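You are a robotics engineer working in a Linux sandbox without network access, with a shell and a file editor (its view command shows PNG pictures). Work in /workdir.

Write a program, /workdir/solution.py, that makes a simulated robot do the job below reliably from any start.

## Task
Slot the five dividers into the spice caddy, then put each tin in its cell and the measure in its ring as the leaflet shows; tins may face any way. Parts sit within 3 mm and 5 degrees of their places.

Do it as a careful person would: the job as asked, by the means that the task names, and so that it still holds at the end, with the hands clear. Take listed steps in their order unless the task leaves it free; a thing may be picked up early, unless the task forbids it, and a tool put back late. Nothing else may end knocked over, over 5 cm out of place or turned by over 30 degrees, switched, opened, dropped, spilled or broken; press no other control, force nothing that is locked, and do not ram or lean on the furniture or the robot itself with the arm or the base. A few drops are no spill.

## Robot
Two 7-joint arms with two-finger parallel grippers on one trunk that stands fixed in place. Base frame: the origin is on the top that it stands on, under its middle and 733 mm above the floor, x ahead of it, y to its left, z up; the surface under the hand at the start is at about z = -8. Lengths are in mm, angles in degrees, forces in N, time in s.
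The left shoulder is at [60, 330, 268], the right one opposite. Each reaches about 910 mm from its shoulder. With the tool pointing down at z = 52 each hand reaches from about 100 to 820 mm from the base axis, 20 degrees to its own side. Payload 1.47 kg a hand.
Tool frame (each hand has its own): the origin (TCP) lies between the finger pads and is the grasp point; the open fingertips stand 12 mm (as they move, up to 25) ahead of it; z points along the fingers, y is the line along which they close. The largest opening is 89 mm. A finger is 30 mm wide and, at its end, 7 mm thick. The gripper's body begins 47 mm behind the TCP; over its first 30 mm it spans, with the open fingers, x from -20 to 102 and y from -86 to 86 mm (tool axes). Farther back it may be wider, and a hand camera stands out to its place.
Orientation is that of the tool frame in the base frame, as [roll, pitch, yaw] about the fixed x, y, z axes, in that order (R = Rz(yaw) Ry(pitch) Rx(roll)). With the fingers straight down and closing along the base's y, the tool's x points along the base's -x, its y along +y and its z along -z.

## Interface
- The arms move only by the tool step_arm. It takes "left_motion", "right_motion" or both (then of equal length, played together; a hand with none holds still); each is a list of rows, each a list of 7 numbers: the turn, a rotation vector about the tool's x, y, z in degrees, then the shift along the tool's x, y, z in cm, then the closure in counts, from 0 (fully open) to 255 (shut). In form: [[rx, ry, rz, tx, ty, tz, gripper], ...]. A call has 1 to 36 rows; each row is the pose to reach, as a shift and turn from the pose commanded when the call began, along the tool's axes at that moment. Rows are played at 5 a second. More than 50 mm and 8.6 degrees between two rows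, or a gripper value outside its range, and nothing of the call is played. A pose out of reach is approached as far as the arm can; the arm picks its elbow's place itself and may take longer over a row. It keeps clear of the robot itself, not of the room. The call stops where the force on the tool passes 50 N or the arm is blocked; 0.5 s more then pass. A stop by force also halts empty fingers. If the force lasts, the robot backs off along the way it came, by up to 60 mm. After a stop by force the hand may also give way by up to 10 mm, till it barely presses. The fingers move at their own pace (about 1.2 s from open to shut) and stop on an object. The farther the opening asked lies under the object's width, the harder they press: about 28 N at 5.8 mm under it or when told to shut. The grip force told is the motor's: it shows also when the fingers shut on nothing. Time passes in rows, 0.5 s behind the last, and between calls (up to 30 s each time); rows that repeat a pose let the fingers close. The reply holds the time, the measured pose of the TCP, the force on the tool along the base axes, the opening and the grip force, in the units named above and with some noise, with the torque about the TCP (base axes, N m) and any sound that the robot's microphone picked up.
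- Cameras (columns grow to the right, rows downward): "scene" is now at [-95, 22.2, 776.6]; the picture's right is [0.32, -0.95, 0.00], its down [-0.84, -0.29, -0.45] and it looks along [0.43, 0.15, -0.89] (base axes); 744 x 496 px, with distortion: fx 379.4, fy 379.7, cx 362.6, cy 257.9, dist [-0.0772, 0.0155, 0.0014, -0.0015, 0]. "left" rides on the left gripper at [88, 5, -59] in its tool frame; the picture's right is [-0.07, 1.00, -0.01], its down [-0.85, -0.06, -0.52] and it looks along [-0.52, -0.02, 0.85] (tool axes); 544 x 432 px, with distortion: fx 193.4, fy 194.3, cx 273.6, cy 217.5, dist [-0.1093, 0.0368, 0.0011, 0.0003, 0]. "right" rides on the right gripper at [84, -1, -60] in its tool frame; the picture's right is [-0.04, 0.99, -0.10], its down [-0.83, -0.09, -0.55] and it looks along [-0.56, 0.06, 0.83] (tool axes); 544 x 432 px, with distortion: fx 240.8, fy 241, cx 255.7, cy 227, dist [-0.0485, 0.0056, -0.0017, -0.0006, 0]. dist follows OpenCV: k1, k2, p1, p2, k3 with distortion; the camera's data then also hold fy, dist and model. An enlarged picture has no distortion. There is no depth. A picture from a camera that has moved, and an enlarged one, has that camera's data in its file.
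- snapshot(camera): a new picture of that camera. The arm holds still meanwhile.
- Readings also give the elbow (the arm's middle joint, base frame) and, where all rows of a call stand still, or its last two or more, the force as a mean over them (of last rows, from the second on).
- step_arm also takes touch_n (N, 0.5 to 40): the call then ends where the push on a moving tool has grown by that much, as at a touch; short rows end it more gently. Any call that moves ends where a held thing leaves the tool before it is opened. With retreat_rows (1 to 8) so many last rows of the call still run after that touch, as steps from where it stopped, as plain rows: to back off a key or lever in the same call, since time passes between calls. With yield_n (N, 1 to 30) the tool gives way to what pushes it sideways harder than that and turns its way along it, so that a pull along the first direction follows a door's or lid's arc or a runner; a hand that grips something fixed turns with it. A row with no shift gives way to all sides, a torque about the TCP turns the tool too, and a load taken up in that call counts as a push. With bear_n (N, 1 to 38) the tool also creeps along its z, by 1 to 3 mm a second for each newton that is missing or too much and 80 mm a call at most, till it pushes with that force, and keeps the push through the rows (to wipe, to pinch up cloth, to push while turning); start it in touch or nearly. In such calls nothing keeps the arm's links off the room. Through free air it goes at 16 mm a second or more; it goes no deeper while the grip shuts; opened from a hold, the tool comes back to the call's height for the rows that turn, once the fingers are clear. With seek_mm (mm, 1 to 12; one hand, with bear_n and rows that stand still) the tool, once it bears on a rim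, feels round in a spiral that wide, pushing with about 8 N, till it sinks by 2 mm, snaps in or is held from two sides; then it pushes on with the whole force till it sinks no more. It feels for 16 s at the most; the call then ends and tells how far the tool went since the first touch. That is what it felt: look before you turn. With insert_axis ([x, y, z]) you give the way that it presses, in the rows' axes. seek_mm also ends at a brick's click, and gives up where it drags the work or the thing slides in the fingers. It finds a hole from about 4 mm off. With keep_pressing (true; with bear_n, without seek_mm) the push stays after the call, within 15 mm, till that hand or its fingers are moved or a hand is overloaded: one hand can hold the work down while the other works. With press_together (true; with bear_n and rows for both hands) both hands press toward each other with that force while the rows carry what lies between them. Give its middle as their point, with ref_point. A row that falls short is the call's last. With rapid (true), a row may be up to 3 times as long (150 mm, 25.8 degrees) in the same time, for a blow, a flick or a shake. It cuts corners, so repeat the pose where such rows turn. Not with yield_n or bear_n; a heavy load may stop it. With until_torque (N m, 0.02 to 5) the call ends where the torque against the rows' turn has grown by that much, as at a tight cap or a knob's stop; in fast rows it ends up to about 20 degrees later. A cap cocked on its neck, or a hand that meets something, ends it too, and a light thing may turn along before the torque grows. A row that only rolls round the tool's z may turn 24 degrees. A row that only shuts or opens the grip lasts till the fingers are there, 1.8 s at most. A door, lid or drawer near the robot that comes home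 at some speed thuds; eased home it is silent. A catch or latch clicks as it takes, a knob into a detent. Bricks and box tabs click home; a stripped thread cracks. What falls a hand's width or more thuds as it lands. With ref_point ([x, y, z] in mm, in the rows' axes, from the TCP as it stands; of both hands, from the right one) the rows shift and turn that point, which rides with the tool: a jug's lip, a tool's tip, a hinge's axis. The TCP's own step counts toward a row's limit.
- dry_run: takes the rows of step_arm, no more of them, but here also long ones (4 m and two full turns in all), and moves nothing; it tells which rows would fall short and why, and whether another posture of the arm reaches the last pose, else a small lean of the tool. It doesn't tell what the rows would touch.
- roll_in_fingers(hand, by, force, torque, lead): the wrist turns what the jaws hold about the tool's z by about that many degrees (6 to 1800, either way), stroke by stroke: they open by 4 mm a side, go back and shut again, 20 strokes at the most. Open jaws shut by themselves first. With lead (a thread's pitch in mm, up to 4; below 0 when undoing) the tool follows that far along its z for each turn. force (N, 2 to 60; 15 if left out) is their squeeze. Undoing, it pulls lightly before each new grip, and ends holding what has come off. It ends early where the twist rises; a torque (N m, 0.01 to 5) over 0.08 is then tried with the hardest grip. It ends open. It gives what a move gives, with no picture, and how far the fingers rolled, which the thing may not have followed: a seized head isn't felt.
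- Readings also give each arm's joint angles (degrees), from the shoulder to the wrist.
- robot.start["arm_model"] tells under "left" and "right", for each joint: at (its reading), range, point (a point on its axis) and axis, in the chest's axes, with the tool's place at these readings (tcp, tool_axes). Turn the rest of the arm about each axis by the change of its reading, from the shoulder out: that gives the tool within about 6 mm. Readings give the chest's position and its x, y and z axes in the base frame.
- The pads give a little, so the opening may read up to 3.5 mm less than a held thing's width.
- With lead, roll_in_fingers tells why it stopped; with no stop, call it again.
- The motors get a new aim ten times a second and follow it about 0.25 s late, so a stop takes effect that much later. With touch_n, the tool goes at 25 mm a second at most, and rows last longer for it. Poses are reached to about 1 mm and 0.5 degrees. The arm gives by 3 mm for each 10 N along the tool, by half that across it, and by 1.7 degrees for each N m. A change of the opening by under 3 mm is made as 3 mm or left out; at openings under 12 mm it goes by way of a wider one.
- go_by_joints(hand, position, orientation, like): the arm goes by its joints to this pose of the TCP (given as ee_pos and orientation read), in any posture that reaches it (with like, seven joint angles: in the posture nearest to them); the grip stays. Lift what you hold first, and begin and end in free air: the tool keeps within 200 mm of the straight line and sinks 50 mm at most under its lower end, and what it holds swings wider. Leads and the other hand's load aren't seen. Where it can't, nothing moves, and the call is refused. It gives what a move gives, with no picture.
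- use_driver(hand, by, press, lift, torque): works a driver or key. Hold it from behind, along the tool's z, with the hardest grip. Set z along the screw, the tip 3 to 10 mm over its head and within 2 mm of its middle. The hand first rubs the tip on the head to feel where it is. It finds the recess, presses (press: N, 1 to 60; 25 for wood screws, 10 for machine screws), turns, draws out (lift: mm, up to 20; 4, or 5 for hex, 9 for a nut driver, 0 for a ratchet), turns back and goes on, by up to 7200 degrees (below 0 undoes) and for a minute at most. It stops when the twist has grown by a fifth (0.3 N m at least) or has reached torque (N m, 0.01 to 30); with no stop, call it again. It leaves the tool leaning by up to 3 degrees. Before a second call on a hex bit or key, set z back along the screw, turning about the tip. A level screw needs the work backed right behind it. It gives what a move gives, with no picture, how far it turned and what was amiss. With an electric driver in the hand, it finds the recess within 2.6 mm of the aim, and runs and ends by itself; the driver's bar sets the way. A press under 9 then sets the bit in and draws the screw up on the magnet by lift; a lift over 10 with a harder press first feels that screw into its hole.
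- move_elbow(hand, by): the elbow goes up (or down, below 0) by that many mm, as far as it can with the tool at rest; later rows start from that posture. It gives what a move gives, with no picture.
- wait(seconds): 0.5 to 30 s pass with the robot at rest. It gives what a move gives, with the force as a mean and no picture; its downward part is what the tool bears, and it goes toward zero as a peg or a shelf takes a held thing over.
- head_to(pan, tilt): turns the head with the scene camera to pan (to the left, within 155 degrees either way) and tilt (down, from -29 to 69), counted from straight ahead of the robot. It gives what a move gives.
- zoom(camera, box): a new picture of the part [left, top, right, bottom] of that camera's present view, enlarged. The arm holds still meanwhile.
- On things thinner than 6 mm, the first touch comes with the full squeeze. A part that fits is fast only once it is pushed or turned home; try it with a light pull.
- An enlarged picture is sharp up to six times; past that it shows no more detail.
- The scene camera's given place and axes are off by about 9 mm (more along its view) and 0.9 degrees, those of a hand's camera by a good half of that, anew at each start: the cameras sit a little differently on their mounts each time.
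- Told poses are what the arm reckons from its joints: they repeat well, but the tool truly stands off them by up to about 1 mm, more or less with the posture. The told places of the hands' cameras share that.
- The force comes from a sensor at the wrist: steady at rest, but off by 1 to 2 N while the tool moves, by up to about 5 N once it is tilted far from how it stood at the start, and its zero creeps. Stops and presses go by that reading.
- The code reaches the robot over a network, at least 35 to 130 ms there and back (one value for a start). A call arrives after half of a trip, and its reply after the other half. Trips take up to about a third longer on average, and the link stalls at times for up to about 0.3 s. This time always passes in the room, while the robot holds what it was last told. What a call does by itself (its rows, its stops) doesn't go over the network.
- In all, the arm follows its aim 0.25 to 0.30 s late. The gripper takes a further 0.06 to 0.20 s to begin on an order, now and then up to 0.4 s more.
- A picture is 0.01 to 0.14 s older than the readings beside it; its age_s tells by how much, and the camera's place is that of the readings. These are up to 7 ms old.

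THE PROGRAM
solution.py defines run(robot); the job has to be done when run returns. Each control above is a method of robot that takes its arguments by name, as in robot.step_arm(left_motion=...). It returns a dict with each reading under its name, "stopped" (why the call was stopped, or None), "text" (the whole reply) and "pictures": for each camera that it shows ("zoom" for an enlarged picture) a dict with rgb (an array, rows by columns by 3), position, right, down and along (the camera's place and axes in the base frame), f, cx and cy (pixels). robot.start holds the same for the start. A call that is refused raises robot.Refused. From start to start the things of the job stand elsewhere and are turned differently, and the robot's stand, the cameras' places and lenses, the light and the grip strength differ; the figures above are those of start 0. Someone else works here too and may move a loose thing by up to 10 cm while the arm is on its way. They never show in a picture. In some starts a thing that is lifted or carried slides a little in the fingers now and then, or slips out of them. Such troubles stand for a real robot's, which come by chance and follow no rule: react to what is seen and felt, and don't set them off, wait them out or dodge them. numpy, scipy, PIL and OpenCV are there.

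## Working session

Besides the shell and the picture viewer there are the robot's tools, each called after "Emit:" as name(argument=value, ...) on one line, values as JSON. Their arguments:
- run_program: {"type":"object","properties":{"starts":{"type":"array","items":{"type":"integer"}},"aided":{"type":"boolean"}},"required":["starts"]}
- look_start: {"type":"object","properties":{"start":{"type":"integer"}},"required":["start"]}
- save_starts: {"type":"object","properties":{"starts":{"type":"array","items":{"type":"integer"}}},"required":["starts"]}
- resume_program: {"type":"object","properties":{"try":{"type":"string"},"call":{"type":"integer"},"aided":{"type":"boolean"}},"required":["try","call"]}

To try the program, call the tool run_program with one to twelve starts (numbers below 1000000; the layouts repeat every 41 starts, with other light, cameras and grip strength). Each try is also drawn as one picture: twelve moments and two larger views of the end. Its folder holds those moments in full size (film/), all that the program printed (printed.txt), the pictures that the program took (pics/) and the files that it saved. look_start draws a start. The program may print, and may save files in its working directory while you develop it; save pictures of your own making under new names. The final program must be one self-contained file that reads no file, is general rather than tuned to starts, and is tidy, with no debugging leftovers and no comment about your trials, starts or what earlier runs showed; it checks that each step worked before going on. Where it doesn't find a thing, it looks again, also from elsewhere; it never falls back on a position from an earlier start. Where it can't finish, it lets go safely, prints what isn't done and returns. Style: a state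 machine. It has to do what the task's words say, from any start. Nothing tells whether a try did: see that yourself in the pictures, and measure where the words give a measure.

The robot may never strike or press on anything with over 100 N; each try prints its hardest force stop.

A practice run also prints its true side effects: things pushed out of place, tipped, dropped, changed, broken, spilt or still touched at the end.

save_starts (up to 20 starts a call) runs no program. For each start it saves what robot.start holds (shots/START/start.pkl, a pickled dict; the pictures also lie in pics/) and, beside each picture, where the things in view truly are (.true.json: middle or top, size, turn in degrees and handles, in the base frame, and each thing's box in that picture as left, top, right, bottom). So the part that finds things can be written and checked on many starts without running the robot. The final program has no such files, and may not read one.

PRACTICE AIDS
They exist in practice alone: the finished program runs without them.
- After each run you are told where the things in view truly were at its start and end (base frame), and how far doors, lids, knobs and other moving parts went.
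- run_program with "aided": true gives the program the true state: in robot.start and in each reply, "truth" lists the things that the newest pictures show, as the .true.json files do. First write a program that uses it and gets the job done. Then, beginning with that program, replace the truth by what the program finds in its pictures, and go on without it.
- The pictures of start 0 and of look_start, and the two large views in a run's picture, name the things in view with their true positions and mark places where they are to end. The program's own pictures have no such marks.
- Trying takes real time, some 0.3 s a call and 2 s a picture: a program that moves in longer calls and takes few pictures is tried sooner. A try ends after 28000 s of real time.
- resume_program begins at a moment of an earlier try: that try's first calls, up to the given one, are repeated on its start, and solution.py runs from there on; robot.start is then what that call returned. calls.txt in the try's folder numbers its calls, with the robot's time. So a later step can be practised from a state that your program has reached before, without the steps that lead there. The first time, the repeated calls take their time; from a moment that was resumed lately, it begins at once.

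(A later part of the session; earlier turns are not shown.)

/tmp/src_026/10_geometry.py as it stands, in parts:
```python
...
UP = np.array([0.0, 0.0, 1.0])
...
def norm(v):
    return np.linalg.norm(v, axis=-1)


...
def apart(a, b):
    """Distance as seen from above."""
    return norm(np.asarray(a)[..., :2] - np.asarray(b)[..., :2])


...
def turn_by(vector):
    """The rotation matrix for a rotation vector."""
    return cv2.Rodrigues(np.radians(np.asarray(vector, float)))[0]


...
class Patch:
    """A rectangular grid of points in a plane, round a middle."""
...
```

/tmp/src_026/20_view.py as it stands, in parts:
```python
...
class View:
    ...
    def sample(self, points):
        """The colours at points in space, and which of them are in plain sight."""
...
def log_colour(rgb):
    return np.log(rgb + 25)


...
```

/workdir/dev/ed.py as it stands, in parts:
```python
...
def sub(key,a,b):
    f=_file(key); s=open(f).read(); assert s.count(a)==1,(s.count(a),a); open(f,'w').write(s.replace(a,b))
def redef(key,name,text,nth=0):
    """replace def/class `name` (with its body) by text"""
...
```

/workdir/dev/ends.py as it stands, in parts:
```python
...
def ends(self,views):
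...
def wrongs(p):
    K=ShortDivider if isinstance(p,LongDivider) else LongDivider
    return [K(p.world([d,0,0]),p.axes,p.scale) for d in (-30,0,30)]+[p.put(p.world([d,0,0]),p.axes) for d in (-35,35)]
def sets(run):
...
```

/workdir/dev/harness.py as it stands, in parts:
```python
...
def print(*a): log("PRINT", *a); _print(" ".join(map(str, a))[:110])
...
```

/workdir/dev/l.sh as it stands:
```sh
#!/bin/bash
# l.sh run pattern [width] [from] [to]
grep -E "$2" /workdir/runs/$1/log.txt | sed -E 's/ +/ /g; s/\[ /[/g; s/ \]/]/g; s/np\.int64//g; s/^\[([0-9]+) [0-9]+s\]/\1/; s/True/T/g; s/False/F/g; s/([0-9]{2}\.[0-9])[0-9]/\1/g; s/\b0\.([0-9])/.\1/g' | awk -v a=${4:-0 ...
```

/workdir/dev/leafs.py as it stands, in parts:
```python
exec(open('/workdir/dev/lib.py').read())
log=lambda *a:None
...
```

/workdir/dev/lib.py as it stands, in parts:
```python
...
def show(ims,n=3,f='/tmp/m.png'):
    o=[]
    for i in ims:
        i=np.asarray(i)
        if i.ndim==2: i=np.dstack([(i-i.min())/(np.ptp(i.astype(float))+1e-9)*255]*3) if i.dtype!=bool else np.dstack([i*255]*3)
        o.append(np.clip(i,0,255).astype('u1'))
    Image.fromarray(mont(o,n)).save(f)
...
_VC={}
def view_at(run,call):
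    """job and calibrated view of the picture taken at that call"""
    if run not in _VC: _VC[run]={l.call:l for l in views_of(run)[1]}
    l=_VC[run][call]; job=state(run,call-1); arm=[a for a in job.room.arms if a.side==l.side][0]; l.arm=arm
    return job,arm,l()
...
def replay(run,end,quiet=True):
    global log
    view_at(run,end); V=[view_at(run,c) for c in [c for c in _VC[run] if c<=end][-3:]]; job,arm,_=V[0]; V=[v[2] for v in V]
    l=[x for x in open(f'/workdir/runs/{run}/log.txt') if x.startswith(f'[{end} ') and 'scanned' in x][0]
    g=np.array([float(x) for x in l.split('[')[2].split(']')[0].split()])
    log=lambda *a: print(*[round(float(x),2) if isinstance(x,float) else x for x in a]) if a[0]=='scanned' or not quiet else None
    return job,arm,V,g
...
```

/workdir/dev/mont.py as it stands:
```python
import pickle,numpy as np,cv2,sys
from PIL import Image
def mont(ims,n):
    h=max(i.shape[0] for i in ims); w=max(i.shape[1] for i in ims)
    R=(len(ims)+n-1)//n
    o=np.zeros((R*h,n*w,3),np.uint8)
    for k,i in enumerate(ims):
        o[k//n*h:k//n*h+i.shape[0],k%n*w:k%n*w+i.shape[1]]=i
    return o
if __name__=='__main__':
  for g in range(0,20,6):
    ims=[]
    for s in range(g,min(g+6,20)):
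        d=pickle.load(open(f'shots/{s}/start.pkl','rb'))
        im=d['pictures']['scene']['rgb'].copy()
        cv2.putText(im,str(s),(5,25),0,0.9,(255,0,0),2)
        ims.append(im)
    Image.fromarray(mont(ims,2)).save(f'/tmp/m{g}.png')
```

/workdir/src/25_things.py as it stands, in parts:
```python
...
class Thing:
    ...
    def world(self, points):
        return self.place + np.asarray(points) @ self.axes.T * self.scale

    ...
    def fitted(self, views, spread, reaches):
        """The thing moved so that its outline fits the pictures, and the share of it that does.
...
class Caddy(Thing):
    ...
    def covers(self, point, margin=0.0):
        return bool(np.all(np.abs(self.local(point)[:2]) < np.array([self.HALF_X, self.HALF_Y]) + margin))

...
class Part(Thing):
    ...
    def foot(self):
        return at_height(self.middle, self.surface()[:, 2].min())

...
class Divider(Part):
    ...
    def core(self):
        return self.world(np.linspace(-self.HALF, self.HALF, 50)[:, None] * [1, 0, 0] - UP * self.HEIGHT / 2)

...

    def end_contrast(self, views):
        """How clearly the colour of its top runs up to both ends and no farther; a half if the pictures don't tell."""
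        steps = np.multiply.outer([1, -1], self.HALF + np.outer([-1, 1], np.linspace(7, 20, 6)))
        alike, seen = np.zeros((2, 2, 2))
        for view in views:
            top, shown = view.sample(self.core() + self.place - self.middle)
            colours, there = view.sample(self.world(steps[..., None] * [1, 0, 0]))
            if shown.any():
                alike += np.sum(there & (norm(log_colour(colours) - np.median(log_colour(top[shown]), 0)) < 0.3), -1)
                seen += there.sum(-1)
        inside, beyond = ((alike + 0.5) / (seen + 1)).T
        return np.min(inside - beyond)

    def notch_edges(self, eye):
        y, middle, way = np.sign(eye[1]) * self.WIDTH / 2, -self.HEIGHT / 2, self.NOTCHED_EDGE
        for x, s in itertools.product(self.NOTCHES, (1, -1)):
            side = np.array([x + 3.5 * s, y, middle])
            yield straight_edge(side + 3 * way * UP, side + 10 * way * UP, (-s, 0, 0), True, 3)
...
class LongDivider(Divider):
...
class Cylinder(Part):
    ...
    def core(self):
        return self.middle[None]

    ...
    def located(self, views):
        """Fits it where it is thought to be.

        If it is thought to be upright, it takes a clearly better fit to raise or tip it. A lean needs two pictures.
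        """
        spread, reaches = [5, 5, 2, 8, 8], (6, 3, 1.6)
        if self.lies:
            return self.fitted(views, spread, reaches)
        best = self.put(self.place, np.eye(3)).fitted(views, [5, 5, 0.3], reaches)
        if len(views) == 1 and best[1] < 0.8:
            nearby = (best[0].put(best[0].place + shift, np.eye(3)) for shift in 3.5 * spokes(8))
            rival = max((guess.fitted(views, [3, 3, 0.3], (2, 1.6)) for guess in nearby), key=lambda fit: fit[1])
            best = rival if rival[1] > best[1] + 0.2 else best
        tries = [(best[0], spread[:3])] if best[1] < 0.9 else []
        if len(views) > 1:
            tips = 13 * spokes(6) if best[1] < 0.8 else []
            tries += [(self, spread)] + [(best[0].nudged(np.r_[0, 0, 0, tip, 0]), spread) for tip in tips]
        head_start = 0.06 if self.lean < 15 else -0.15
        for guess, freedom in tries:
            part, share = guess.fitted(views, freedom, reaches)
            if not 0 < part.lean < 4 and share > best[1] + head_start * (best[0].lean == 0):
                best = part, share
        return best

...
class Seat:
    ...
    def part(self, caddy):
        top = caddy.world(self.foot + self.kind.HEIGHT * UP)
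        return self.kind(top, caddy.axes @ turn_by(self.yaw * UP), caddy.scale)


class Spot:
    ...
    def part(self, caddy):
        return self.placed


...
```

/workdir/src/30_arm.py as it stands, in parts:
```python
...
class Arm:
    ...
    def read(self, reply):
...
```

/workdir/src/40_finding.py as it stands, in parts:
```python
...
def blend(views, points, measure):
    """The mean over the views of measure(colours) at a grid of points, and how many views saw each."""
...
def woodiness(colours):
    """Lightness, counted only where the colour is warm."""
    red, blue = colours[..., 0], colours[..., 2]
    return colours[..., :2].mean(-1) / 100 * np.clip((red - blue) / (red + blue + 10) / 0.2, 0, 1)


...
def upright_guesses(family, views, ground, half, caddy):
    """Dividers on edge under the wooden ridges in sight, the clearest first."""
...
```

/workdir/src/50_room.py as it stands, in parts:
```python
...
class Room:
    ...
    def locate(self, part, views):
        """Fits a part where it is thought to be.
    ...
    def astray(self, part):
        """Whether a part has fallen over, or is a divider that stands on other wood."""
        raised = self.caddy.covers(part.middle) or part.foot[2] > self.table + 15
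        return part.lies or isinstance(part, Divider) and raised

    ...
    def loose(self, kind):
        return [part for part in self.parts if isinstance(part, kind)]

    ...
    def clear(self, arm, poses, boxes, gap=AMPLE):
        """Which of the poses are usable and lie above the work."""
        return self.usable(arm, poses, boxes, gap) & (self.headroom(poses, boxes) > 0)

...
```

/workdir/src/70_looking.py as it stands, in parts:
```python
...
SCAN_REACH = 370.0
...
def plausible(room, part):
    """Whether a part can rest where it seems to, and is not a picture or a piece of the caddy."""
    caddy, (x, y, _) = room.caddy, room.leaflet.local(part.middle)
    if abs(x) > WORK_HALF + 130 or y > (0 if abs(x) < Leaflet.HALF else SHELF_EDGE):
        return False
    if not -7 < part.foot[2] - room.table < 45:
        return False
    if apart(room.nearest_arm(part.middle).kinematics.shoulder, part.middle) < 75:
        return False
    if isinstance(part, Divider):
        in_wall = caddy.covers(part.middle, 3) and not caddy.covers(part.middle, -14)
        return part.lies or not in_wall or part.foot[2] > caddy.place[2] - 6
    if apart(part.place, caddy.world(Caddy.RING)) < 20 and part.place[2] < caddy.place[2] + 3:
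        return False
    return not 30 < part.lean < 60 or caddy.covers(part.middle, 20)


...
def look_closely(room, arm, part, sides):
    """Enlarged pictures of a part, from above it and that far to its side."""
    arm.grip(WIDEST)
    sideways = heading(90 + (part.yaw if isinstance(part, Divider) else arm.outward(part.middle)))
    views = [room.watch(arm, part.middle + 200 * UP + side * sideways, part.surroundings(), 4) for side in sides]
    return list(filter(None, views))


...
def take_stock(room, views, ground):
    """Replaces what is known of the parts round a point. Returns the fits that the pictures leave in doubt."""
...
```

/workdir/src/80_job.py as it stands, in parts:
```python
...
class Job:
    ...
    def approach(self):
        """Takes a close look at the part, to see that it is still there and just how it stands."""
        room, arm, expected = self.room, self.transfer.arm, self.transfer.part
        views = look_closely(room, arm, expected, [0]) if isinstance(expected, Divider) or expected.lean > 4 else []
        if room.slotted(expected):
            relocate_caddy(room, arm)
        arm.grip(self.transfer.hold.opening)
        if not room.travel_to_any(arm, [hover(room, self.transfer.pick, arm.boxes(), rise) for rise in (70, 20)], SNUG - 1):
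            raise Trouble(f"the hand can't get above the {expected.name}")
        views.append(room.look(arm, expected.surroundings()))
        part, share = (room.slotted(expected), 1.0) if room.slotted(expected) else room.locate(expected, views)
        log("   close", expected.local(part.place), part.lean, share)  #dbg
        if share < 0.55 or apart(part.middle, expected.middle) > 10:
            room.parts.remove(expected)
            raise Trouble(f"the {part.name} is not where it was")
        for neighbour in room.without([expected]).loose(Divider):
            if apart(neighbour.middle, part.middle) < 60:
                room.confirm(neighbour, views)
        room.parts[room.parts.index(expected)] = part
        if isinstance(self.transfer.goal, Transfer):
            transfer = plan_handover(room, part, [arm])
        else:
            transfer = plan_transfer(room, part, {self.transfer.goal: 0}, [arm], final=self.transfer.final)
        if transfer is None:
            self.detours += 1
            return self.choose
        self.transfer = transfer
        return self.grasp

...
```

View /tmp/m.png

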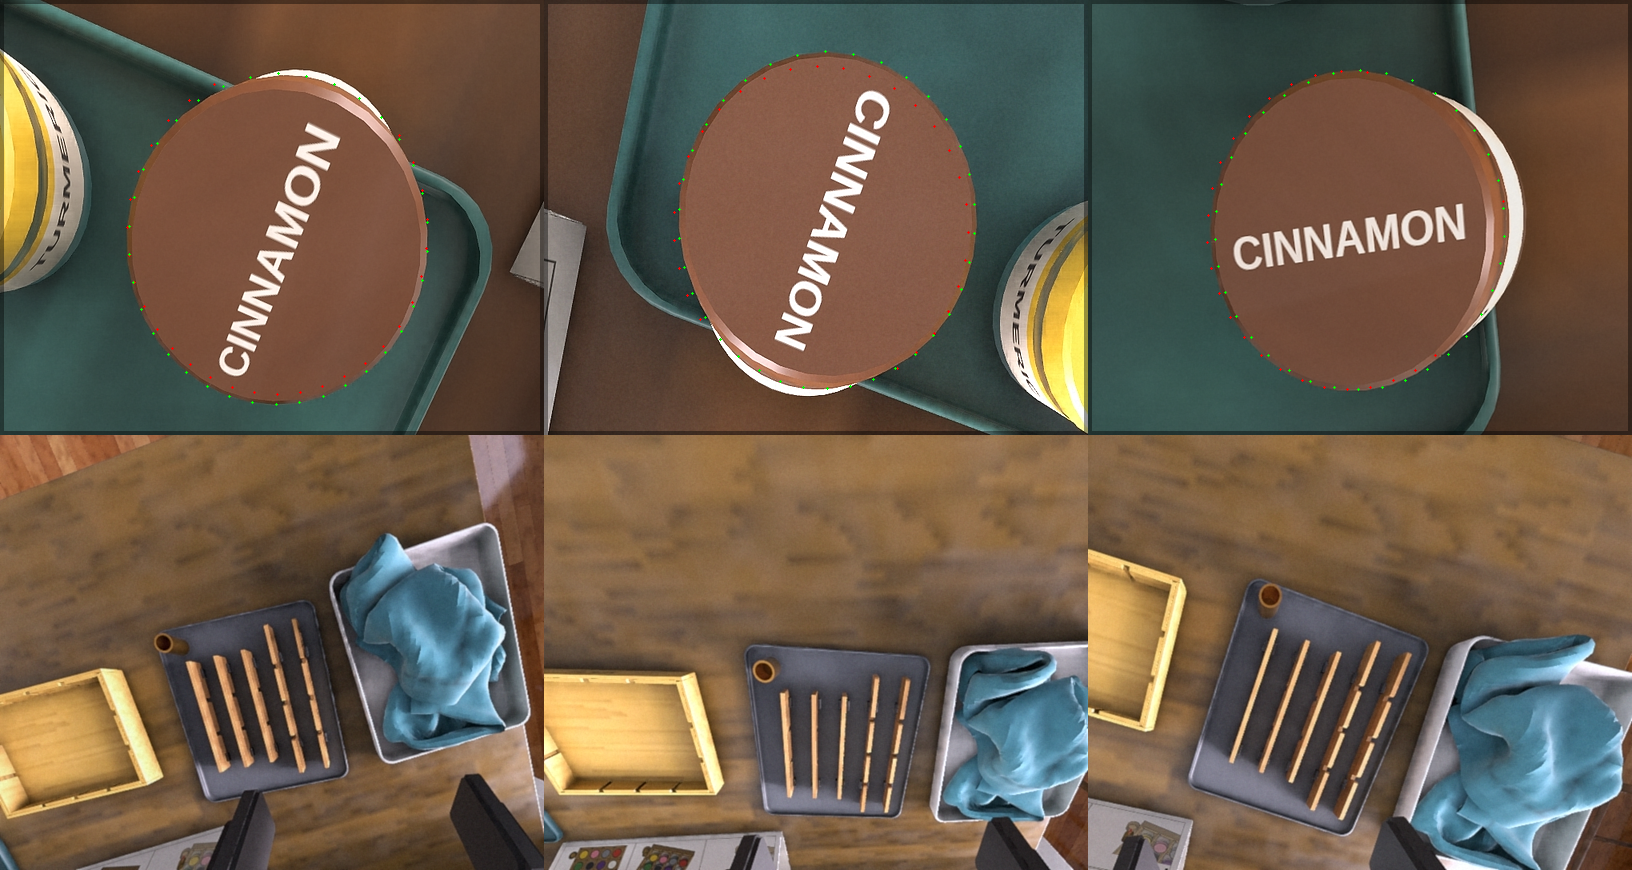

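```bash
cd /workdir && sed -n 1,60p src/40_finding.py; grep -n "def woodiness" -A8 src/*.py;  grep -n "def blend" -A14 src/20_view.py; cat > /tmp/a.py <<'E'
exec(open('/workdir/dev/lib.py').read())
run='045_start174'
job,arm,V,g=replay(run,107,False); room=job.room
print(room.caddy.scale,room.table)
G=upright_guesses(Divider,V,g+3*UP,SCAN_REACH,room.caddy)
for w in G[:14]:
    p,s=room.locate(w[0],V); q=copy.copy(w[0]); q.tone=warm_lightness; q2,s2=q.fitted(V,[8, 4, 1.5, 0, 0.5, 3], (6, 4, 3))
    print(w[0].name,w[0].middle,round(w[0].yaw,1),p.middle,round(s,2),round(s2,2),round(q2.end_contrast(V),2))
t=LongDivider([469,-449,-163+14*room.caddy.scale],turn_by(165*UP),room.caddy.scale)
p,s=room.locate(t,V); print(p.middle,s,p.end_contrast(V))
patch=Patch(g+(3+28*room.caddy.scale)*UP,250,2)
show([cv2.resize(blend(V,patch.points,woodiness)[0],None,fx=2,fy=2),cv2.resize(np.mean([v.sample(patch.points)[0] for v in V],0),None,fx=2,fy=2)],2)
E
python3 /tmp/a.py
```

```text
# ---------------------------------------------------------------- finding things

def blend(views, points, measure):
    """The mean over the views of measure(colours) at a grid of points, and how many views saw each."""
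    total, count = 0.0, 0.0
    for view in views:
        colours, seen = view.sample(points)
        seen = cv2.erode(seen.astype(np.float32), np.ones((5, 5), np.uint8))
        total, count = total + measure(colours).T * seen.T, count + seen.T
    return (total / np.maximum(count, 1)).T, count.T


def texture(colours):
    """The fine detail, evened out in strength, and its square."""
    light = lightness(colours)
    detail = blur(light, 1.0) - blur(light, 4.0)
    detail /= np.sqrt(blur(detail * detail, 5.0) + 1e-3)
    return np.dstack([detail, detail * detail])


def find_table(views, middle):
    """The height at which the views agree best on what lies below."""
    def agreement(z):
        mean, count = blend(views, Patch(at_height(middle, z), (450, 750), 6).points, texture)
        return np.sum(count * mean[..., 0] ** 2 - mean[..., 1])

    return max(np.arange(-300.0, 100.0, 6), key=agreement)


def woodiness(colours):
    """Lightness, counted only where the colour is warm."""
    red, blue = colours[..., 0], colours[..., 2]
    return colours[..., :2].mean(-1) / 100 * np.clip((red - blue) / (red + blue + 10) / 0.2, 0, 1)


def line_mean(image, yaw, length):
    """The mean of the image along a line of that length, in pixels, through each pixel."""
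    half = int(length / 2) + 2
    rows, columns = np.mgrid[-half:half + 1, -half:half + 1]
    x, y, _ = heading(yaw)
    kernel = np.maximum(1 - np.abs(columns * y - rows * x), 0) * (np.abs(columns * x + rows * y) <= length / 2)
    return cv2.filter2D(image, -1, kernel / kernel.sum(), borderType=cv2.BORDER_CONSTANT)


def caddy_guesses(views, middle, half, scale=None):
    """Wooden rims at the middle's height, first those that stand out best on all four sides.

    While its scale is unknown, the caddy is still empty and is known by its wooden floor too.
    """
    patch = Patch(middle, half, 4)
    wood = blend(views, patch.points, woodiness)[0]
    rim, floor, gap = wood, 1.0, 10
    if scale is None:
        rim, gap, scale = cv2.dilate(wood, np.ones((4, 4))), 20, 1.0
        floor = np.minimum(ndimage.minimum_filter(wood, 25) / 0.6, 1)
    yaws, scores = np.arange(0.0, 180.0, 3), []
    for yaw in yaws:
        sides = []
        for turn, reach, length in zip(range(0, 360, 90), [Caddy.HALF_X, Caddy.HALF_Y] * 2, [180, 235] * 2):
            outward = heading(yaw + turn)[:2] / patch.step
src/40_finding.py:30:def woodiness(colours):
src/40_finding.py-31-    """Lightness, counted only where the colour is warm."""
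src/40_finding.py-32-    red, blue = colours[..., 0], colours[..., 2]
src/40_finding.py-33-    return colours[..., :2].mean(-1) / 100 * np.clip((red - blue) / (red + blue + 10) / 0.2, 0, 1)
src/40_finding.py-34-
src/40_finding.py-35-
src/40_finding.py-36-def line_mean(image, yaw, length):
src/40_finding.py-37-    """The mean of the image along a line of that length, in pixels, through each pixel."""
src/40_finding.py-38-    half = int(length / 2) + 2
0.9353469356220414 -179.41220658469194
long divider [ 479.1  -407.12 -163.32] 165.0 [ 478.21 -407.8  -162.67] 0.79 0.79 0.95
long divider [ 467.1  -447.12 -163.32] 165.0 [ 467.18 -448.21 -162.65] 0.14 0.92 0.11
short divider [ 501.1  -327.12 -163.32] 165.0 [ 501.62 -327.08 -162.29] 0.84 0.84 0.95
short divider [ 513.1  -287.12 -163.32] 165.0 [ 512.37 -286.45 -162.85] 0.96 0.96 0.95
short divider [ 489.1  -367.12 -163.32] 165.0 [ 489.91 -367.4  -162.4 ] 0.95 0.95 0.95
long divider [ 491.1   -29.12 -163.32] 78.0 [ 492.37  -28.87 -158.14] 0.63 0.71 0.37
short divider [ 485.1   -55.12 -163.32] 78.0 [ 484.79  -54.32 -166.27] 0.57 0.71 0.0
long divider [ 409.1  -763.12 -163.32] 175.5 [ 420.55 -760.98 -162.34] 0.01 0.32 0.02
short divider [ 655.1  -121.12 -163.32] 76.5 [ 660.69 -108.8  -160.66] 0.55 0.53 0.42
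short divider [ 383.1  -761.12 -163.32] 175.5 [ 389.   -757.13 -162.85] 0.0 0.31 -0.54
short divider [ 557.1  -163.12 -163.32] 168.0 [ 556.79 -166.97 -157.89] 0.48 0.41 0.68
long divider [ 667.1   -69.12 -163.32] 76.5 [ 665.96  -70.84 -152.94] 0.45 0.5 0.0
short divider [ 661.1   -95.12 -163.32] 76.5 [ 659.95  -98.28 -152.02] 0.47 0.5 0.0
[ 467.18 -448.21 -162.64] 0.1411122144985104 0.10526315789473684
```

View /tmp/m.png

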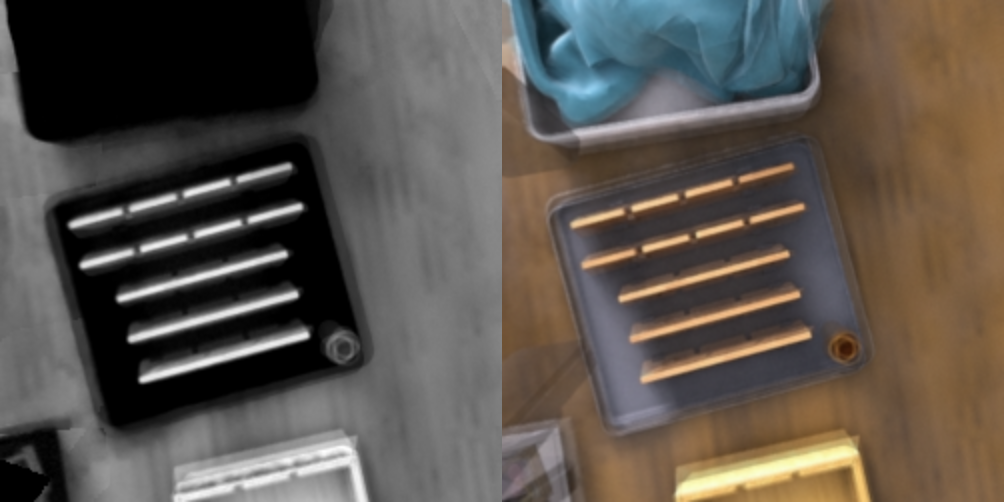

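```bash
cd /workdir && grep -n "def log_colour" -A8 src/*.py; cat dev/ends.py; ls runs | tr '\n' ' '; du -sh runs; df -h . | tail -1
```

```text
src/20_view.py:72:def log_colour(rgb):
src/20_view.py-73-    return np.log(rgb + 25)
src/20_view.py-74-
src/20_view.py-75-
src/20_view.py-76-class Edges:
src/20_view.py-77-    """The steps that a picture shows next to the points of an outline.
src/20_view.py-78-
src/20_view.py-79-    With a tone function, a step is a fall of that tone along the outward normal;
src/20_view.py-80-    without, it is any change of colour.
exec(open('/workdir/dev/lib.py').read())
log=lambda *a:None
def ends(self,views):
    steps = np.multiply.outer([[1, 1], [-1, -1]], np.ones(6)) * (self.HALF + np.outer([-1, 1], np.linspace(7, 20, 6)))
    alike, seen = np.zeros((2, 2, 2))
    for view in views:
        top, shown = view.sample(self.core() + self.place - self.middle)
        colours, there = view.sample(self.world(steps[..., None] * [1, 0, 0]))
        if shown.any():
            alike += np.sum(there & (norm(log_colour(colours) - np.median(log_colour(top[shown]), 0)) < TH), -1)
            seen += there.sum(-1)
    inside, beyond = ((alike + 0.5) / (seen + 1)).T
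    return np.min(inside - beyond)
TH=float(os.environ.get('TH',.3))
def wrongs(p):
    K=ShortDivider if isinstance(p,LongDivider) else LongDivider
    return [K(p.world([d,0,0]),p.axes,p.scale) for d in (-30,0,30)]+[p.put(p.world([d,0,0]),p.axes) for d in (-35,35)]
def sets(run):
    S=states(run); L={l.call:l for l in views_of(run)[1]}; _VC[run]=L
    for (n,name,_),(m,nxt,_) in zip(S,S[1:]):
        if name=='approach' and nxt=='grasp':
            job=state(run,m); p=job.transfer.part
            if isinstance(p,Divider) and not p.lies: yield 'A',m,job.room,[p],[view_at(run,c)[2] for c in L if n<c<=m]
    first=[n for n,name,_ in S if name=='choose'][0]; room=state(run,first).room
    for e in scan_ends(run):
        if e<first:
            job,arm,V,g=replay(run,e); P=[p for p in room.loose(Divider) if apart(p.middle,g)<250]
            if P: yield 'S',e,room,P,V
if __name__=='__main__':
  for run in sys.argv[1:]:
    T={'A':[],'S':[]};W={'A':[],'S':[]}
    for k,c,room,P,V in sets(run):
        for p in P:
            for i,q in enumerate([p]+wrongs(p)):
                q.tone=None if room.astray(q) else warm_lightness
                q,s=q.fitted(V,[8,4,1.5,0,0.5,3],(6,4,3)); (W if i else T)[k].append((round(float(ends(q,V)),2),c,i))
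    print(run,*[k+' T'+str([t[:2] for t in sorted(T[k])[:2]])+' W'+str([w for w in sorted(W[k])[-1:]]) for k in 'AS'],flush=True); _VC.clear()
016_start0 016_start2 016_start7 017_start0 017_start2 017_start7 018_start0 019_start0 019_start1 019_start12 019_start13 019_start22 019_start29 019_start37 019_start4 019_start8 020_start12 020_start13 020_start22 020_start37 020_start4 020_start8 021_start10 021_start13 021_start22 021_start28 021_start37 021_start8 022_start11 022_start15 022_start20 022_start22 022_start32 022_start37 022_start38 022_start40 022_start5 023_start15 023_start20 023_start22 023_start37 023_start38 023_start40 024_start14 024_start32 024_start5 025_start11 025_start17 025_start18 025_start32 025_start5 026_start19 026_start21 026_start23 026_start24 026_start25 026_start26 027_start25 028_start25 029_start25 030_start25 031_start25 032_start25 033_start52 033_start55 033_start58 033_start59 033_start87 033_start88 034_start58 035_start58 036_start55 037_start68 037_start72 037_start74 037_start75 037_start76 037_start77 038_start76 039_start77 040_start76 041_start117 041_start118 041_start80 041_start93 041_start98 041_start99 042_start123 042_start124 042_start126 042_start136 042_start140 042_start158 043_start136 044_start166 044_start168 044_start169 044_start170 044_start171 044_start172 045_start173 045_start174 045_start176 045_start179 045_start183 045_start184 6.1G	runs
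/dev/vda        252G  8.3G   73G  11% /
```

```bash
cd /workdir && cat > /tmp/a.py <<'E'
import sys
runs=sys.argv[2:]; out=sys.argv[1]
src=open('/workdir/dev/ends.py').read().split("if __name__")[0]; exec(src)
D=[]
for run in runs:
  try:
    G=list(sets(run))
    if run=='045_start174':
        for e in (107,188,215,248):
            job,arm,V,g=replay(run,e); k=job.room.caddy.scale
            G.append(('S',e,job.room,[LongDivider([467.2,-448.2,-163+14*k],turn_by(165*UP),k)],V))
    for k,c,room,P,V in G:
        for p in P:
            if room.astray(p): continue
            for i,q in enumerate([p]+wrongs(p)):
                q.tone=warm_lightness
                q,s=q.fitted(V,[8,4,1.5,0,0.5,3],(6,4,3))
                steps = np.multiply.outer([1, -1], q.HALF + np.outer([-1, 1], np.linspace(7, 20, 6)))
                D.append((run,k,c,i,s,[(v.sample(q.core()+q.place-q.middle),v.sample(q.world(steps[...,None]*[1,0,0]))) for v in V]))
  except Exception as e: print(run,repr(e))
  _VC.clear()
pickle.dump(D,open(out,'wb'))
E
(python3 /tmp/a.py dev/e1.pkl $(cd runs; ls -d 041* 044* 037*) & python3 /tmp/a.py dev/e2.pkl $(cd runs; ls -d 042* 045* 033*); wait) 2>&1 | tail
```

```text
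045_start173 IndexError('list index out of range')
```

```bash
cd /workdir && cat > /tmp/b.py <<'E'
exec(open('/workdir/dev/lib.py').read())
D=pickle.load(open('dev/e1.pkl','rb'))+pickle.load(open('dev/e2.pkl','rb'))
def old(c,top): return norm(log_colour(c)-np.median(log_colour(top),0))<0.3
def mk(w,th):
    def f(c,top):
        d=log_colour(c)-np.median(log_colour(top),0); return norm(d-w*d.mean(-1,keepdims=True))<th
    return f
def wd(r):
    return lambda c,top: woodiness(c)>r*np.median(woodiness(top))
def soft(a,b):
    return lambda c,top: np.clip((woodiness(c)/max(np.median(woodiness(top)),.1)-a)/(b-a),0,1)
def score(d,f):
    alike,seen=np.zeros((2,2,2))
    for (top,shown),(c,there) in d[5]:
        if shown.any(): alike+=np.sum(there*f(c,top[shown]),-1); seen+=there.sum(-1)
    i,b=((alike+.5)/(seen+1)).T; return np.min(i-b)
for n,f in [('old',old),('.6 .3',mk(.6,.3)),('.75 .25',mk(.75,.25)),('.75 .3',mk(.75,.3)),('.7 .4',mk(.7,.4)),('.5 .5',mk(.5,.5)),('w.3',wd(.3)),('w.45',wd(.45)),('w.6',wd(.6)),('s',soft(.3,.7))]:
    T=sorted((round(float(score(d,f)),2),d[0][2:3]+d[0][9:],d[1],d[2]) for d in D if d[3]==0); W=sorted((round(float(score(d,f)),2),d[0][2:3]+d[0][9:],d[2],d[3]) for d in D if d[3])
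    print(n,len(T),[t[0] for t in T[:12]],T[0][1:],'W',[w[0] for w in W[-6:]],W[-1][1:])
E
python3 /tmp/b.py
```

```text
old 366 [-0.37, -0.32, -0.26, -0.26, -0.21, -0.09, -0.03, -0.03, -0.03, -0.03, -0.03, 0.0] ('1117', 'S', 359) W [0.89, 0.93, 0.94, 0.95, 0.95, 0.95] ('199', 232, 3)
.6 .3 366 [-0.32, -0.26, -0.16, -0.16, -0.16, -0.09, -0.03, -0.03, -0.03, -0.03, -0.03, 0.0] ('1117', 'S', 359) W [0.86, 0.93, 0.94, 0.95, 0.95, 0.95] ('199', 232, 3)
.75 .25 366 [-0.26, -0.16, -0.11, -0.11, -0.09, -0.05, -0.03, -0.03, -0.03, -0.03, -0.03, 0.0] ('1117', 'S', 350) W [0.86, 0.93, 0.94, 0.95, 0.95, 0.95] ('199', 232, 3)
.75 .3 366 [-0.47, -0.16, -0.11, -0.11, -0.11, -0.09, -0.03, -0.03, -0.03, -0.03, -0.03, 0.0] ('199', 'S', 232) W [0.86, 0.86, 0.86, 0.86, 0.95, 0.95] ('199', 232, 3)
.7 .4 366 [-0.76, -0.47, -0.47, -0.43, -0.39, -0.35, -0.35, -0.11, -0.11, -0.11, -0.11, -0.01] ('199', 'A', 317) W [0.86, 0.86, 0.86, 0.86, 0.86, 0.95] ('199', 232, 1)
.5 .5 366 [-0.32, -0.32, -0.26, -0.18, -0.17, -0.11, -0.11, -0.11, -0.1, -0.05, -0.03, -0.01] ('199', 'A', 441) W [0.86, 0.86, 0.86, 0.89, 0.95, 0.95] ('199', 232, 3)
w.3 366 [-0.84, -0.45, -0.3, -0.2, -0.2, -0.2, -0.14, -0.05, -0.05, 0.0, 0.0, 0.0] ('199', 'S', 232) W [0.86, 0.86, 0.86, 0.86, 0.86, 0.89] ('199', 232, 1)
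w.45 366 [-0.68, -0.63, -0.55, -0.43, -0.39, -0.35, -0.35, -0.16, -0.11, -0.05, -0.05, 0.0] ('199', 'A', 317) W [0.86, 0.86, 0.86, 0.86, 0.89, 0.95] ('199', 232, 1)
w.6 366 [-0.32, -0.26, -0.11, -0.11, -0.09, -0.03, -0.03, -0.03, -0.03, -0.03, 0.0, 0.0] ('1117', 'S', 359) W [0.86, 0.86, 0.93, 0.95, 0.95, 0.95] ('199', 232, 3)
s 366 [-0.37, -0.36, -0.26, -0.24, -0.21, -0.19, -0.19, -0.17, -0.17, -0.07, -0.07, 0.0] ('199', 'S', 232) W [0.86, 0.86, 0.86, 0.86, 0.86, 0.94] ('199', 232, 1)
```

```bash
cd /workdir && sed -i "3i D=[d for d in D if d[0] not in('041_start99','041_start117','037_start76','037_start77')]" /tmp/b.py && sed -i 's/T\[0\]\[1:\]/[t[1:] for t in T[:4]]/' /tmp/b.py && python3 /tmp/b.py
```

```text
old 311 [0.0, 0.0, 0.11, 0.42, 0.63, 0.68, 0.68, 0.69, 0.71, 0.72, 0.77, 0.83] [('5174', 'S', 188), ('5174', 'S', 215), ('5174', 'S', 107), ('193', 'A', 193)] W [0.21, 0.21, 0.23, 0.31, 0.32, 0.32] ('5174', 188, 3)
.6 .3 311 [0.01, 0.08, 0.16, 0.23, 0.29, 0.37, 0.42, 0.46, 0.46, 0.47, 0.54, 0.63] [('359', 'A', 229), ('772', 'A', 229), ('2158', 'S', 231), ('772', 'A', 267)] W [0.23, 0.26, 0.26, 0.32, 0.32, 0.4] ('359', 229, 2)
.75 .25 311 [0.01, 0.29, 0.32, 0.32, 0.46, 0.46, 0.46, 0.46, 0.47, 0.57, 0.58, 0.58] [('359', 'A', 229), ('5179', 'A', 202), ('2126', 'A', 162), ('5184', 'A', 181)] W [0.21, 0.21, 0.23, 0.26, 0.32, 0.4] ('359', 229, 2)
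.75 .3 311 [0.0, 0.0, 0.0, 0.0, 0.01, 0.03, 0.16, 0.16, 0.18, 0.18, 0.29, 0.29] [('5176', 'A', 262), ('772', 'A', 229), ('772', 'A', 267), ('774', 'A', 262)] W [0.32, 0.32, 0.35, 0.37, 0.4, 0.42] ('774', 95, 3)
.7 .4 311 [-0.01, -0.01, 0.0, 0.0, 0.0, 0.0, 0.0, 0.0, 0.0, 0.0, 0.0, 0.0] [('2140', 'S', 110), ('5179', 'S', 108), ('180', 'A', 233), ('180', 'A', 270)] W [0.42, 0.42, 0.43, 0.44, 0.44, 0.45] ('774', 262, 2)
.5 .5 311 [-0.01, 0.0, 0.0, 0.0, 0.0, 0.0, 0.0, 0.0, 0.0, 0.0, 0.0, 0.0] [('5179', 'S', 108), ('180', 'A', 233), ('180', 'A', 270), ('180', 'A', 309)] W [0.47, 0.47, 0.53, 0.53, 0.58, 0.66] ('359', 108, 3)
w.3 311 [0.0, 0.0, 0.0, 0.0, 0.03, 0.03, 0.03, 0.03, 0.04, 0.05, 0.08, 0.09] [('4166', 'A', 152), ('4166', 'A', 179), ('5176', 'A', 262), ('5183', 'A', 156)] W [0.14, 0.16, 0.16, 0.21, 0.26, 0.29] ('359', 192, 1)
w.45 311 [0.03, 0.08, 0.18, 0.18, 0.23, 0.23, 0.24, 0.31, 0.31, 0.31, 0.32, 0.32] [('772', 'A', 155), ('5176', 'A', 262), ('2126', 'A', 162), ('4172', 'A', 326)] W [0.26, 0.26, 0.31, 0.37, 0.42, 0.43] ('359', 192, 1)
w.6 311 [0.03, 0.31, 0.32, 0.35, 0.43, 0.46, 0.47, 0.53, 0.54, 0.55, 0.6, 0.63] [('772', 'A', 155), ('5179', 'A', 202), ('359', 'A', 192), ('774', 'A', 192)] W [0.15, 0.15, 0.21, 0.21, 0.26, 0.32] ('359', 192, 1)
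s 311 [0.06, 0.29, 0.3, 0.32, 0.38, 0.41, 0.42, 0.42, 0.44, 0.45, 0.46, 0.49] [('772', 'A', 155), ('5179', 'A', 202), ('774', 'A', 192), ('359', 'A', 192)] W [0.12, 0.14, 0.16, 0.21, 0.27, 0.32] ('359', 192, 1)
```

```bash
cd /workdir && python3 - <<'E'
s=open('/tmp/b.py').read()
s=s.replace("for n,f in [","""def loc(g,th,idx=slice(None)):
    def f(c,top):
        return np.stack([g(c[:,0],top), norm(log_colour(c[:,1])-np.median(log_colour(c[:,0,idx]),1,keepdims=True))<th],1)
    return f
for n,f in [('a',loc(mk(.75,.3),.3)),('b',loc(wd(.3),.3)),('c',loc(wd(.3),.25)),('d',loc(wd(.4),.3)),('e',loc(wd(.3),.3,slice(0,3))),('f',loc(wd(.3),.2))] or [""")
open('/tmp/b.py','w').write(s)
E
python3 /tmp/b.py
```

```text
a 311 [0.68, 0.68, 0.69, 0.72, 0.83, 0.83, 0.83, 0.85, 0.85, 0.85, 0.85, 0.85] [('5176', 'A', 262), ('5179', 'A', 328), ('4169', 'A', 165), ('5179', 'A', 202)] W [0.38, 0.4, 0.42, 0.54, 0.63, 0.68] ('774', 95, 3)
b 311 [0.68, 0.68, 0.69, 0.71, 0.72, 0.83, 0.83, 0.83, 0.83, 0.85, 0.85, 0.85] [('5176', 'A', 262), ('5179', 'A', 328), ('4169', 'A', 165), ('359', 'A', 192)] W [0.46, 0.46, 0.46, 0.46, 0.49, 0.89] ('772', 155, 1)
c 311 [0.68, 0.69, 0.71, 0.72, 0.79, 0.83, 0.83, 0.83, 0.83, 0.85, 0.85, 0.85] [('5176', 'A', 262), ('4169', 'A', 165), ('359', 'A', 192), ('5179', 'A', 202)] W [0.46, 0.46, 0.49, 0.85, 0.89, 0.89] ('772', 155, 1)
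d 311 [0.68, 0.68, 0.69, 0.71, 0.72, 0.83, 0.83, 0.83, 0.83, 0.85, 0.85, 0.85] [('5176', 'A', 262), ('5179', 'A', 328), ('4169', 'A', 165), ('359', 'A', 192)] W [0.38, 0.38, 0.46, 0.46, 0.46, 0.89] ('772', 155, 1)
e 311 [0.68, 0.68, 0.69, 0.71, 0.72, 0.83, 0.83, 0.83, 0.83, 0.85, 0.85, 0.85] [('5176', 'A', 262), ('5179', 'A', 328), ('4169', 'A', 165), ('359', 'A', 192)] W [0.92, 0.92, 0.92, 0.92, 0.92, 0.92] ('5179', 202, 3)
f 311 [0.68, 0.69, 0.71, 0.83, 0.83, 0.83, 0.83, 0.85, 0.85, 0.85, 0.85, 0.85] [('5176', 'A', 262), ('4169', 'A', 165), ('359', 'A', 192), ('355', 'A', 155)] W [0.58, 0.85, 0.85, 0.89, 0.89, 0.89] ('772', 155, 1)
```

```bash
cd /workdir && python3 - <<'E'
s=open('/tmp/b.py').read()
i=s.index("for n,f in [('a'")
j=s.index(":\n",i)
s=s[:i]+"""def loc2(g,th):
    def f(c,top):
        return np.stack([g(c[:,0],top), (norm(log_colour(c[:,1])-np.median(log_colour(c[:,0]),1,keepdims=True))<th)|old(c[:,1],top)],1)
    return f
both=lambda r:(lambda c,top: mk(.75,.3)(c,top)&wd(r)(c,top))
for n,f in [('a',loc2(mk(.75,.3),.3)),('b',loc2(wd(.3),.3)),('c',loc2(wd(.4),.3)),('d',loc2(both(.3),.3)),('e',loc(both(.3),.3)),('f',loc2(wd(.5),.3))]"""+s[j:]
open('/tmp/b.py','w').write(s)
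E
python3 /tmp/b.py
```

```text
a 311 [0.68, 0.68, 0.69, 0.72, 0.83, 0.83, 0.83, 0.85, 0.85, 0.85, 0.85, 0.85] [('5176', 'A', 262), ('5179', 'A', 328), ('4169', 'A', 165), ('5179', 'A', 202)] W [0.32, 0.35, 0.4, 0.42, 0.63, 0.68] ('774', 95, 3)
b 311 [0.68, 0.68, 0.69, 0.71, 0.72, 0.83, 0.83, 0.83, 0.83, 0.85, 0.85, 0.85] [('5176', 'A', 262), ('5179', 'A', 328), ('4169', 'A', 165), ('359', 'A', 192)] W [0.26, 0.26, 0.31, 0.32, 0.37, 0.42] ('198', 96, 3)
c 311 [0.68, 0.68, 0.69, 0.71, 0.72, 0.83, 0.83, 0.83, 0.83, 0.85, 0.85, 0.85] [('5176', 'A', 262), ('5179', 'A', 328), ('4169', 'A', 165), ('359', 'A', 192)] W [0.16, 0.21, 0.26, 0.26, 0.31, 0.37] ('198', 96, 3)
d 311 [0.68, 0.68, 0.69, 0.71, 0.72, 0.83, 0.83, 0.83, 0.83, 0.85, 0.85, 0.85] [('5176', 'A', 262), ('5179', 'A', 328), ('4169', 'A', 165), ('359', 'A', 192)] W [0.16, 0.16, 0.16, 0.16, 0.26, 0.31] ('388', 152, 1)
e 311 [0.68, 0.68, 0.69, 0.71, 0.72, 0.83, 0.83, 0.83, 0.83, 0.85, 0.85, 0.85] [('5176', 'A', 262), ('5179', 'A', 328), ('4169', 'A', 165), ('359', 'A', 192)] W [0.31, 0.31, 0.31, 0.31, 0.38, 0.54] ('772', 155, 1)
f 311 [0.68, 0.68, 0.69, 0.71, 0.72, 0.83, 0.83, 0.83, 0.83, 0.85, 0.85, 0.85] [('5176', 'A', 262), ('5179', 'A', 328), ('4169', 'A', 165), ('359', 'A', 192)] W [0.15, 0.16, 0.21, 0.26, 0.26, 0.31] ('388', 152, 1)
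```

```bash
cd /workdir && cp -r src dev/old/src_045 && cat dev/ed.py && cat > /tmp/e.py <<'E'
exec(open('/workdir/dev/ed.py').read())
redef('25','end_contrast','''    def end_contrast(self, views):
        """How clearly the wood of its top runs up to both ends and no farther; nil if the pictures don't tell."""
        steps = np.multiply.outer([1, -1], self.HALF + np.outer([-1, 1], np.linspace(7, 20, 6)))
        wooden, seen = np.zeros((2, 2, 2))
        for view in views:
            top, shown = view.sample(self.core() + self.place - self.middle)
            colours, there = view.sample(self.world(steps[..., None] * [1, 0, 0]))
            if shown.any():
                wood, inside, beyond = np.median(top[shown], 0), colours[:, 0], colours[:, 1]
                alike = [norm(log_colour(beyond) - log_colour(shade)) < 0.3
                         for shade in (wood, np.median(inside, 1, keepdims=True))]
                found = np.stack([woodiness(inside) > 0.37 * woodiness(wood), np.any(alike, 0)], 1)
                wooden += np.sum(there & found, -1)
                seen += there.sum(-1)
        inside, beyond = ((wooden + 0.5) / (seen + 1)).T
        return np.min(inside - beyond)
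''')
w='''def woodiness(colours):
    """Lightness, counted only where the colour is warm."""
    red, blue = colours[..., 0], colours[..., 2]
    return colours[..., :2].mean(-1) / 100 * np.clip((red - blue) / (red + blue + 10) / 0.2, 0, 1)


'''
sub('40',w,''); sub('20','def log_colour',w+'def log_colour')
sub('25','''        head_start = 0.06 if self.lean < 15 else -0.15
''','''        elif self.lean > 4:
            tries.append((self, spread[:3]))
        head_start = -0.15 if self.lean > 4 else 0.06
''')
sub('70','''        in_wall = caddy.covers(part.middle, 3) and not caddy.covers(part.middle, -14)
        return part.lies or not in_wall or part.foot[2] > caddy.place[2] - 6
''','''        if part.lies or caddy.covers(part.middle, -14):
            return True
        return part.foot[2] > caddy.place[2] - 6 if caddy.covers(part.middle, 3) else part.foot[2] < room.table + 15
''')
sub('80','''        views = look_closely(room, arm, expected, [0]) if isinstance(expected, Divider) or expected.lean > 4 else []
''','''        sides = [0] if isinstance(expected, Divider) or expected.lies else [-80, 80] if expected.lean > 4 else []
        views = look_closely(room, arm, expected, sides) if sides else []
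''')
E
python3 /tmp/e.py; cat > /tmp/a.py <<'E'
exec(open('/workdir/dev/lib.py').read())
run='045_start173'; V=[]
for c in (126,132,137):
    job,arm,v=view_at(run,c); V.append(v)
    tin=min(job.room.loose(Tin),key=lambda t:apart(t.middle,[410,115,0]))
    for W in ([v],V): seen,share=job.room.locate(tin,W); print(seen.middle,seen.lean,share)
run='045_start174'
job,arm,V,g=replay(run,107,True); take_stock(job.room,V,g)
E
python3 /tmp/a.py; dev/l.sh 044_start168 "." 150 562 575; dev/l.sh 044_start168 "." 150 615 630;  dev/l.sh 045_start176 "." 150 436 447
```

```text
"""helpers for editing the sources"""
import re,glob
def _file(key): return glob.glob(f'/workdir/src/{key}*.py')[0]
def sub(key,a,b):
    f=_file(key); s=open(f).read(); assert s.count(a)==1,(s.count(a),a); open(f,'w').write(s.replace(a,b))
def redef(key,name,text,nth=0):
    """replace def/class `name` (with its body) by text"""
    f=_file(key); L=open(f).read().split('\n')
    i=[k for k,l in enumerate(L) if re.match(rf'\s*(def|class) {name}\b',l)][nth]
    ind=len(L[i])-len(L[i].lstrip()); j=i+1
    while j<len(L) and (not L[j].strip() or len(L[j])-len(L[j].lstrip())>ind): j+=1
    while not L[j-1].strip(): j-=1
    if text.strip(): L[i:j]=text.strip('\n').split('\n')
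    else: del L[i-1:j+(ind==0)]
    open(f,'w').write('\n'.join(L))
[ 409.8   116.35 -140.29] 13.660578911577865 1.0
[ 409.8   116.35 -140.29] 13.660578911577865 1.0
[ 410.64  116.85 -140.41] 13.660578911577865 1.0
[ 410.25  119.56 -141.63] 6.13454883461878 0.8676470588235294
[ 410.35  114.4  -140.32] 13.660578911577865 0.9583333333333334
[ 409.47  124.97 -140.5 ] 8.751995244310896 0.8316831683168316
scanned [ 539.1  -393.12 -179.41] 3 [2, 3, 0, 1]
562 caddy [.24 -.17 -.1] -.01 75 (0,)
563 CHECK tin 1 of row 2 [5.99 -.32 2.58] .0 .44 [.99 -.39 0.]
566 caddy [-.26 -.14 .62] .0 100 (0,)
567 CHECK tin 1 of row 2 [2.47 -1.62 -.06] .0 .39 [.99 -.39 0.]
570 caddy [.45 -.23 -.37] -.04 93 (0,)
571 CHECK tin 1 of row 2 [1.72 -.64 -.06] .0 .36 [.99 -.39 0.]
571 TROUBLE the tin is not to be seen in its place
571 recover 
615 check 
619 caddy [.03 .16 -.01] -.04 95 (0,)
620 CHECK tin 1 of row 2 [-.15 .53 .11] .0 1.0 [.99 -.39 0.]
620 identify 184
620 choose 
620 PLAN tin tin 4 of row 3 left 4.17 T [533.6 212.2 -108.7 -112.5 12. -0.] [620.7 -150.8 -102.5 -75.5 12. -0.]
620 approach 
624 close [-.09 .28 -.32] .0 1.0
624 grasp 
628 grip .0 45.9 [-.17 -.63 .14 .1 -.1 .1] [-.1 -.2 .7]
629 TROUBLE the fingers missed the tin
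629 recover 
437 caddy [-.17 -.05 -.14] -.01 31 (0,)
438 CHECK tin 1 of row 1 [-.21 -.2 .03] .0 1.0 [0. 0. 0.]
438 identify 185
438 choose 
438 PLAN tin tin 2 of row 1 left .96 T [676.5 416.2 -113.6 7.5 0. -0.] [502.7 -106.9 -103.5 -52.3 0. -0.]
438 approach 
442 close [-.39 -.19 .01] .0 .99
442 grasp 
445 grip .0 46.3 [-.38 -.01 .18 0. .1 -.1] [-.2 -.8 1.1]
446 TROUBLE the fingers missed the tin
446 recover 
```

```bash
cd /workdir && cat > /tmp/e.py <<'E'
exec(open('/workdir/dev/ed.py').read())
sub('25','''        elif self.lean > 4:
''','''        if self.lean > 4:
''')
E
python3 /tmp/e.py; dev/l.sh 044_start168 "." 150 530 561; dev/l.sh 044_start168 "found tin.*T$|PLAN|close|hand" 150 571 610; dev/l.sh 045_start179 "." 150 532 568; dev/l.sh 045_start179 "." 150 230 242;  dev/l.sh 045_start176 "." 150 822 836
```

```text
530 ease .4 [.2 .1 -.5]
531 ease .4 [-1.3 .7 -4.3]
531 down [.25 -.43 .4 .23 -.04 0.]
533 check 
537 caddy [.35 -.07 .04] -.02 97 (0,)
538 CHECK tin 2 of row 2 [.27 -.51 -.04] .0 .97 [.71 -.3 0.]
538 identify 184
538 choose 
538 PLAN tin tin 1 of row 2 left 4.4 T [467.7 400.1 -105.1 7.5 -12. -0.] [461.2 -47.9 -102.4 -60.5 -12. -0.]
538 approach 
541 close [-7.36 -1.05 -5.19] .0 .66
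541 grasp 
544 grip 45.5 45.9 [-.37 -.04 .16 -.2 -.1 0.] [-.2 .4 .8]
546 carry 
549 in hand [-1.84 1.44 3.2] [0. -2.89 -0.] .45 45.5 [-.4 -.5 -.1]
551 caddy [-.42 .75 -.28] .04 65 (0,)
552 lower 
555 set_down 
556 ease 3.41 [-1.6 -.5 -3.2]
556 down [.07 -.23 3.41 -.1 .09 0.]
558 check 
592 PLAN tin tin 1 of row 2 left 3.73 T [453.7 -37.4 -103.0 -75. 0. -0.] [459.6 -44.6 -102.5 -60.5 0. -0.]
596 close [.04 .02 -.29] .0 1.0
604 in hand [.08 -.31 -.45] [-0. -.02 0.] .78 45.5 [0. 0. -.1]
533 close [-.51 .47 -0.] .0 .97
533 grasp 
536 grip 44.4 44.9 [-.06 -.23 .31 0. 0. .1] [.5 -0. .8]
538 carry 
541 in hand [-1.24 -.5 -3.84] [-0. 8.49 0.] .9 44.4 [-.6 -.1 1.]
543 caddy [-.03 -.03 -.06] -.02 89 (0,)
544 lower 
547 set_down 
548 ease 2.19 [.3 .8 -0.]
549 ease .49 [.4 .6 .2]
550 ease -.91 [.3 .6 .1]
551 ease -2.21 [.5 .5 -.3]
552 ease -2.21 [2.2 -.9 -3.8]
552 down [.41 -.48 -2.21 .04 -.09 -.1]
554 check 
558 caddy [.01 -.07 -.1] .04 113 (0,)
559 CHECK tin 3 of row 2 [-1.64 -2.14 .33] .0 .42 [.26 -.13 0.]
562 caddy [.09 .37 -.17] -.02 119 (0,)
563 CHECK tin 3 of row 2 [-1.65 -1.32 -.06] .0 .44 [.26 -.13 0.]
566 caddy [.05 -.53 .21] .02 103 (0,)
567 CHECK tin 3 of row 2 [-1.86 -1.3 .05] .0 .33 [.26 -.13 0.]
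567 TROUBLE the tin is not to be seen in its place
567 recover 
231 identify 187
231 choose 
231 PLAN short divider short divider 3 right 4.1 T [545.6 -255.9 -131.4 -16.6 -12.0 -0.] [661.0 -16.7 -127.6 -99.2 -12. -0.]
231 approach 
232 route 18 [[543.0, -147.0, -32.0, -.0, 6.0, -.0], [485.0, -260.0, -47.0, 9.0, 25.0, .0]]
237 route 18 [[515.0, -258.0, -32.0, -4.0, 6.0, -.0], [546.0, -256.0, -59.0, -17.0, -12.0, -.0]]
241 close [.97 .39 -1.94] .33 .51
241 TROUBLE the short divider is not where it was
241 recover 
822 set_down 
823 ease 1.84 [.2 -.2 .1]
824 ease .24 [-.2 .1 .2]
825 ease .14 [.5 .6 -2.6]
825 down [.74 .08 .14 .25 .08 -.1]
826 check 
830 caddy [.41 -.05 .07] -.04 0 (0,)
830 TROUBLE the caddy is not where it was
830 recover 
835 caddy [-.49 -.56 -.01] -.22 0 (12,)
```

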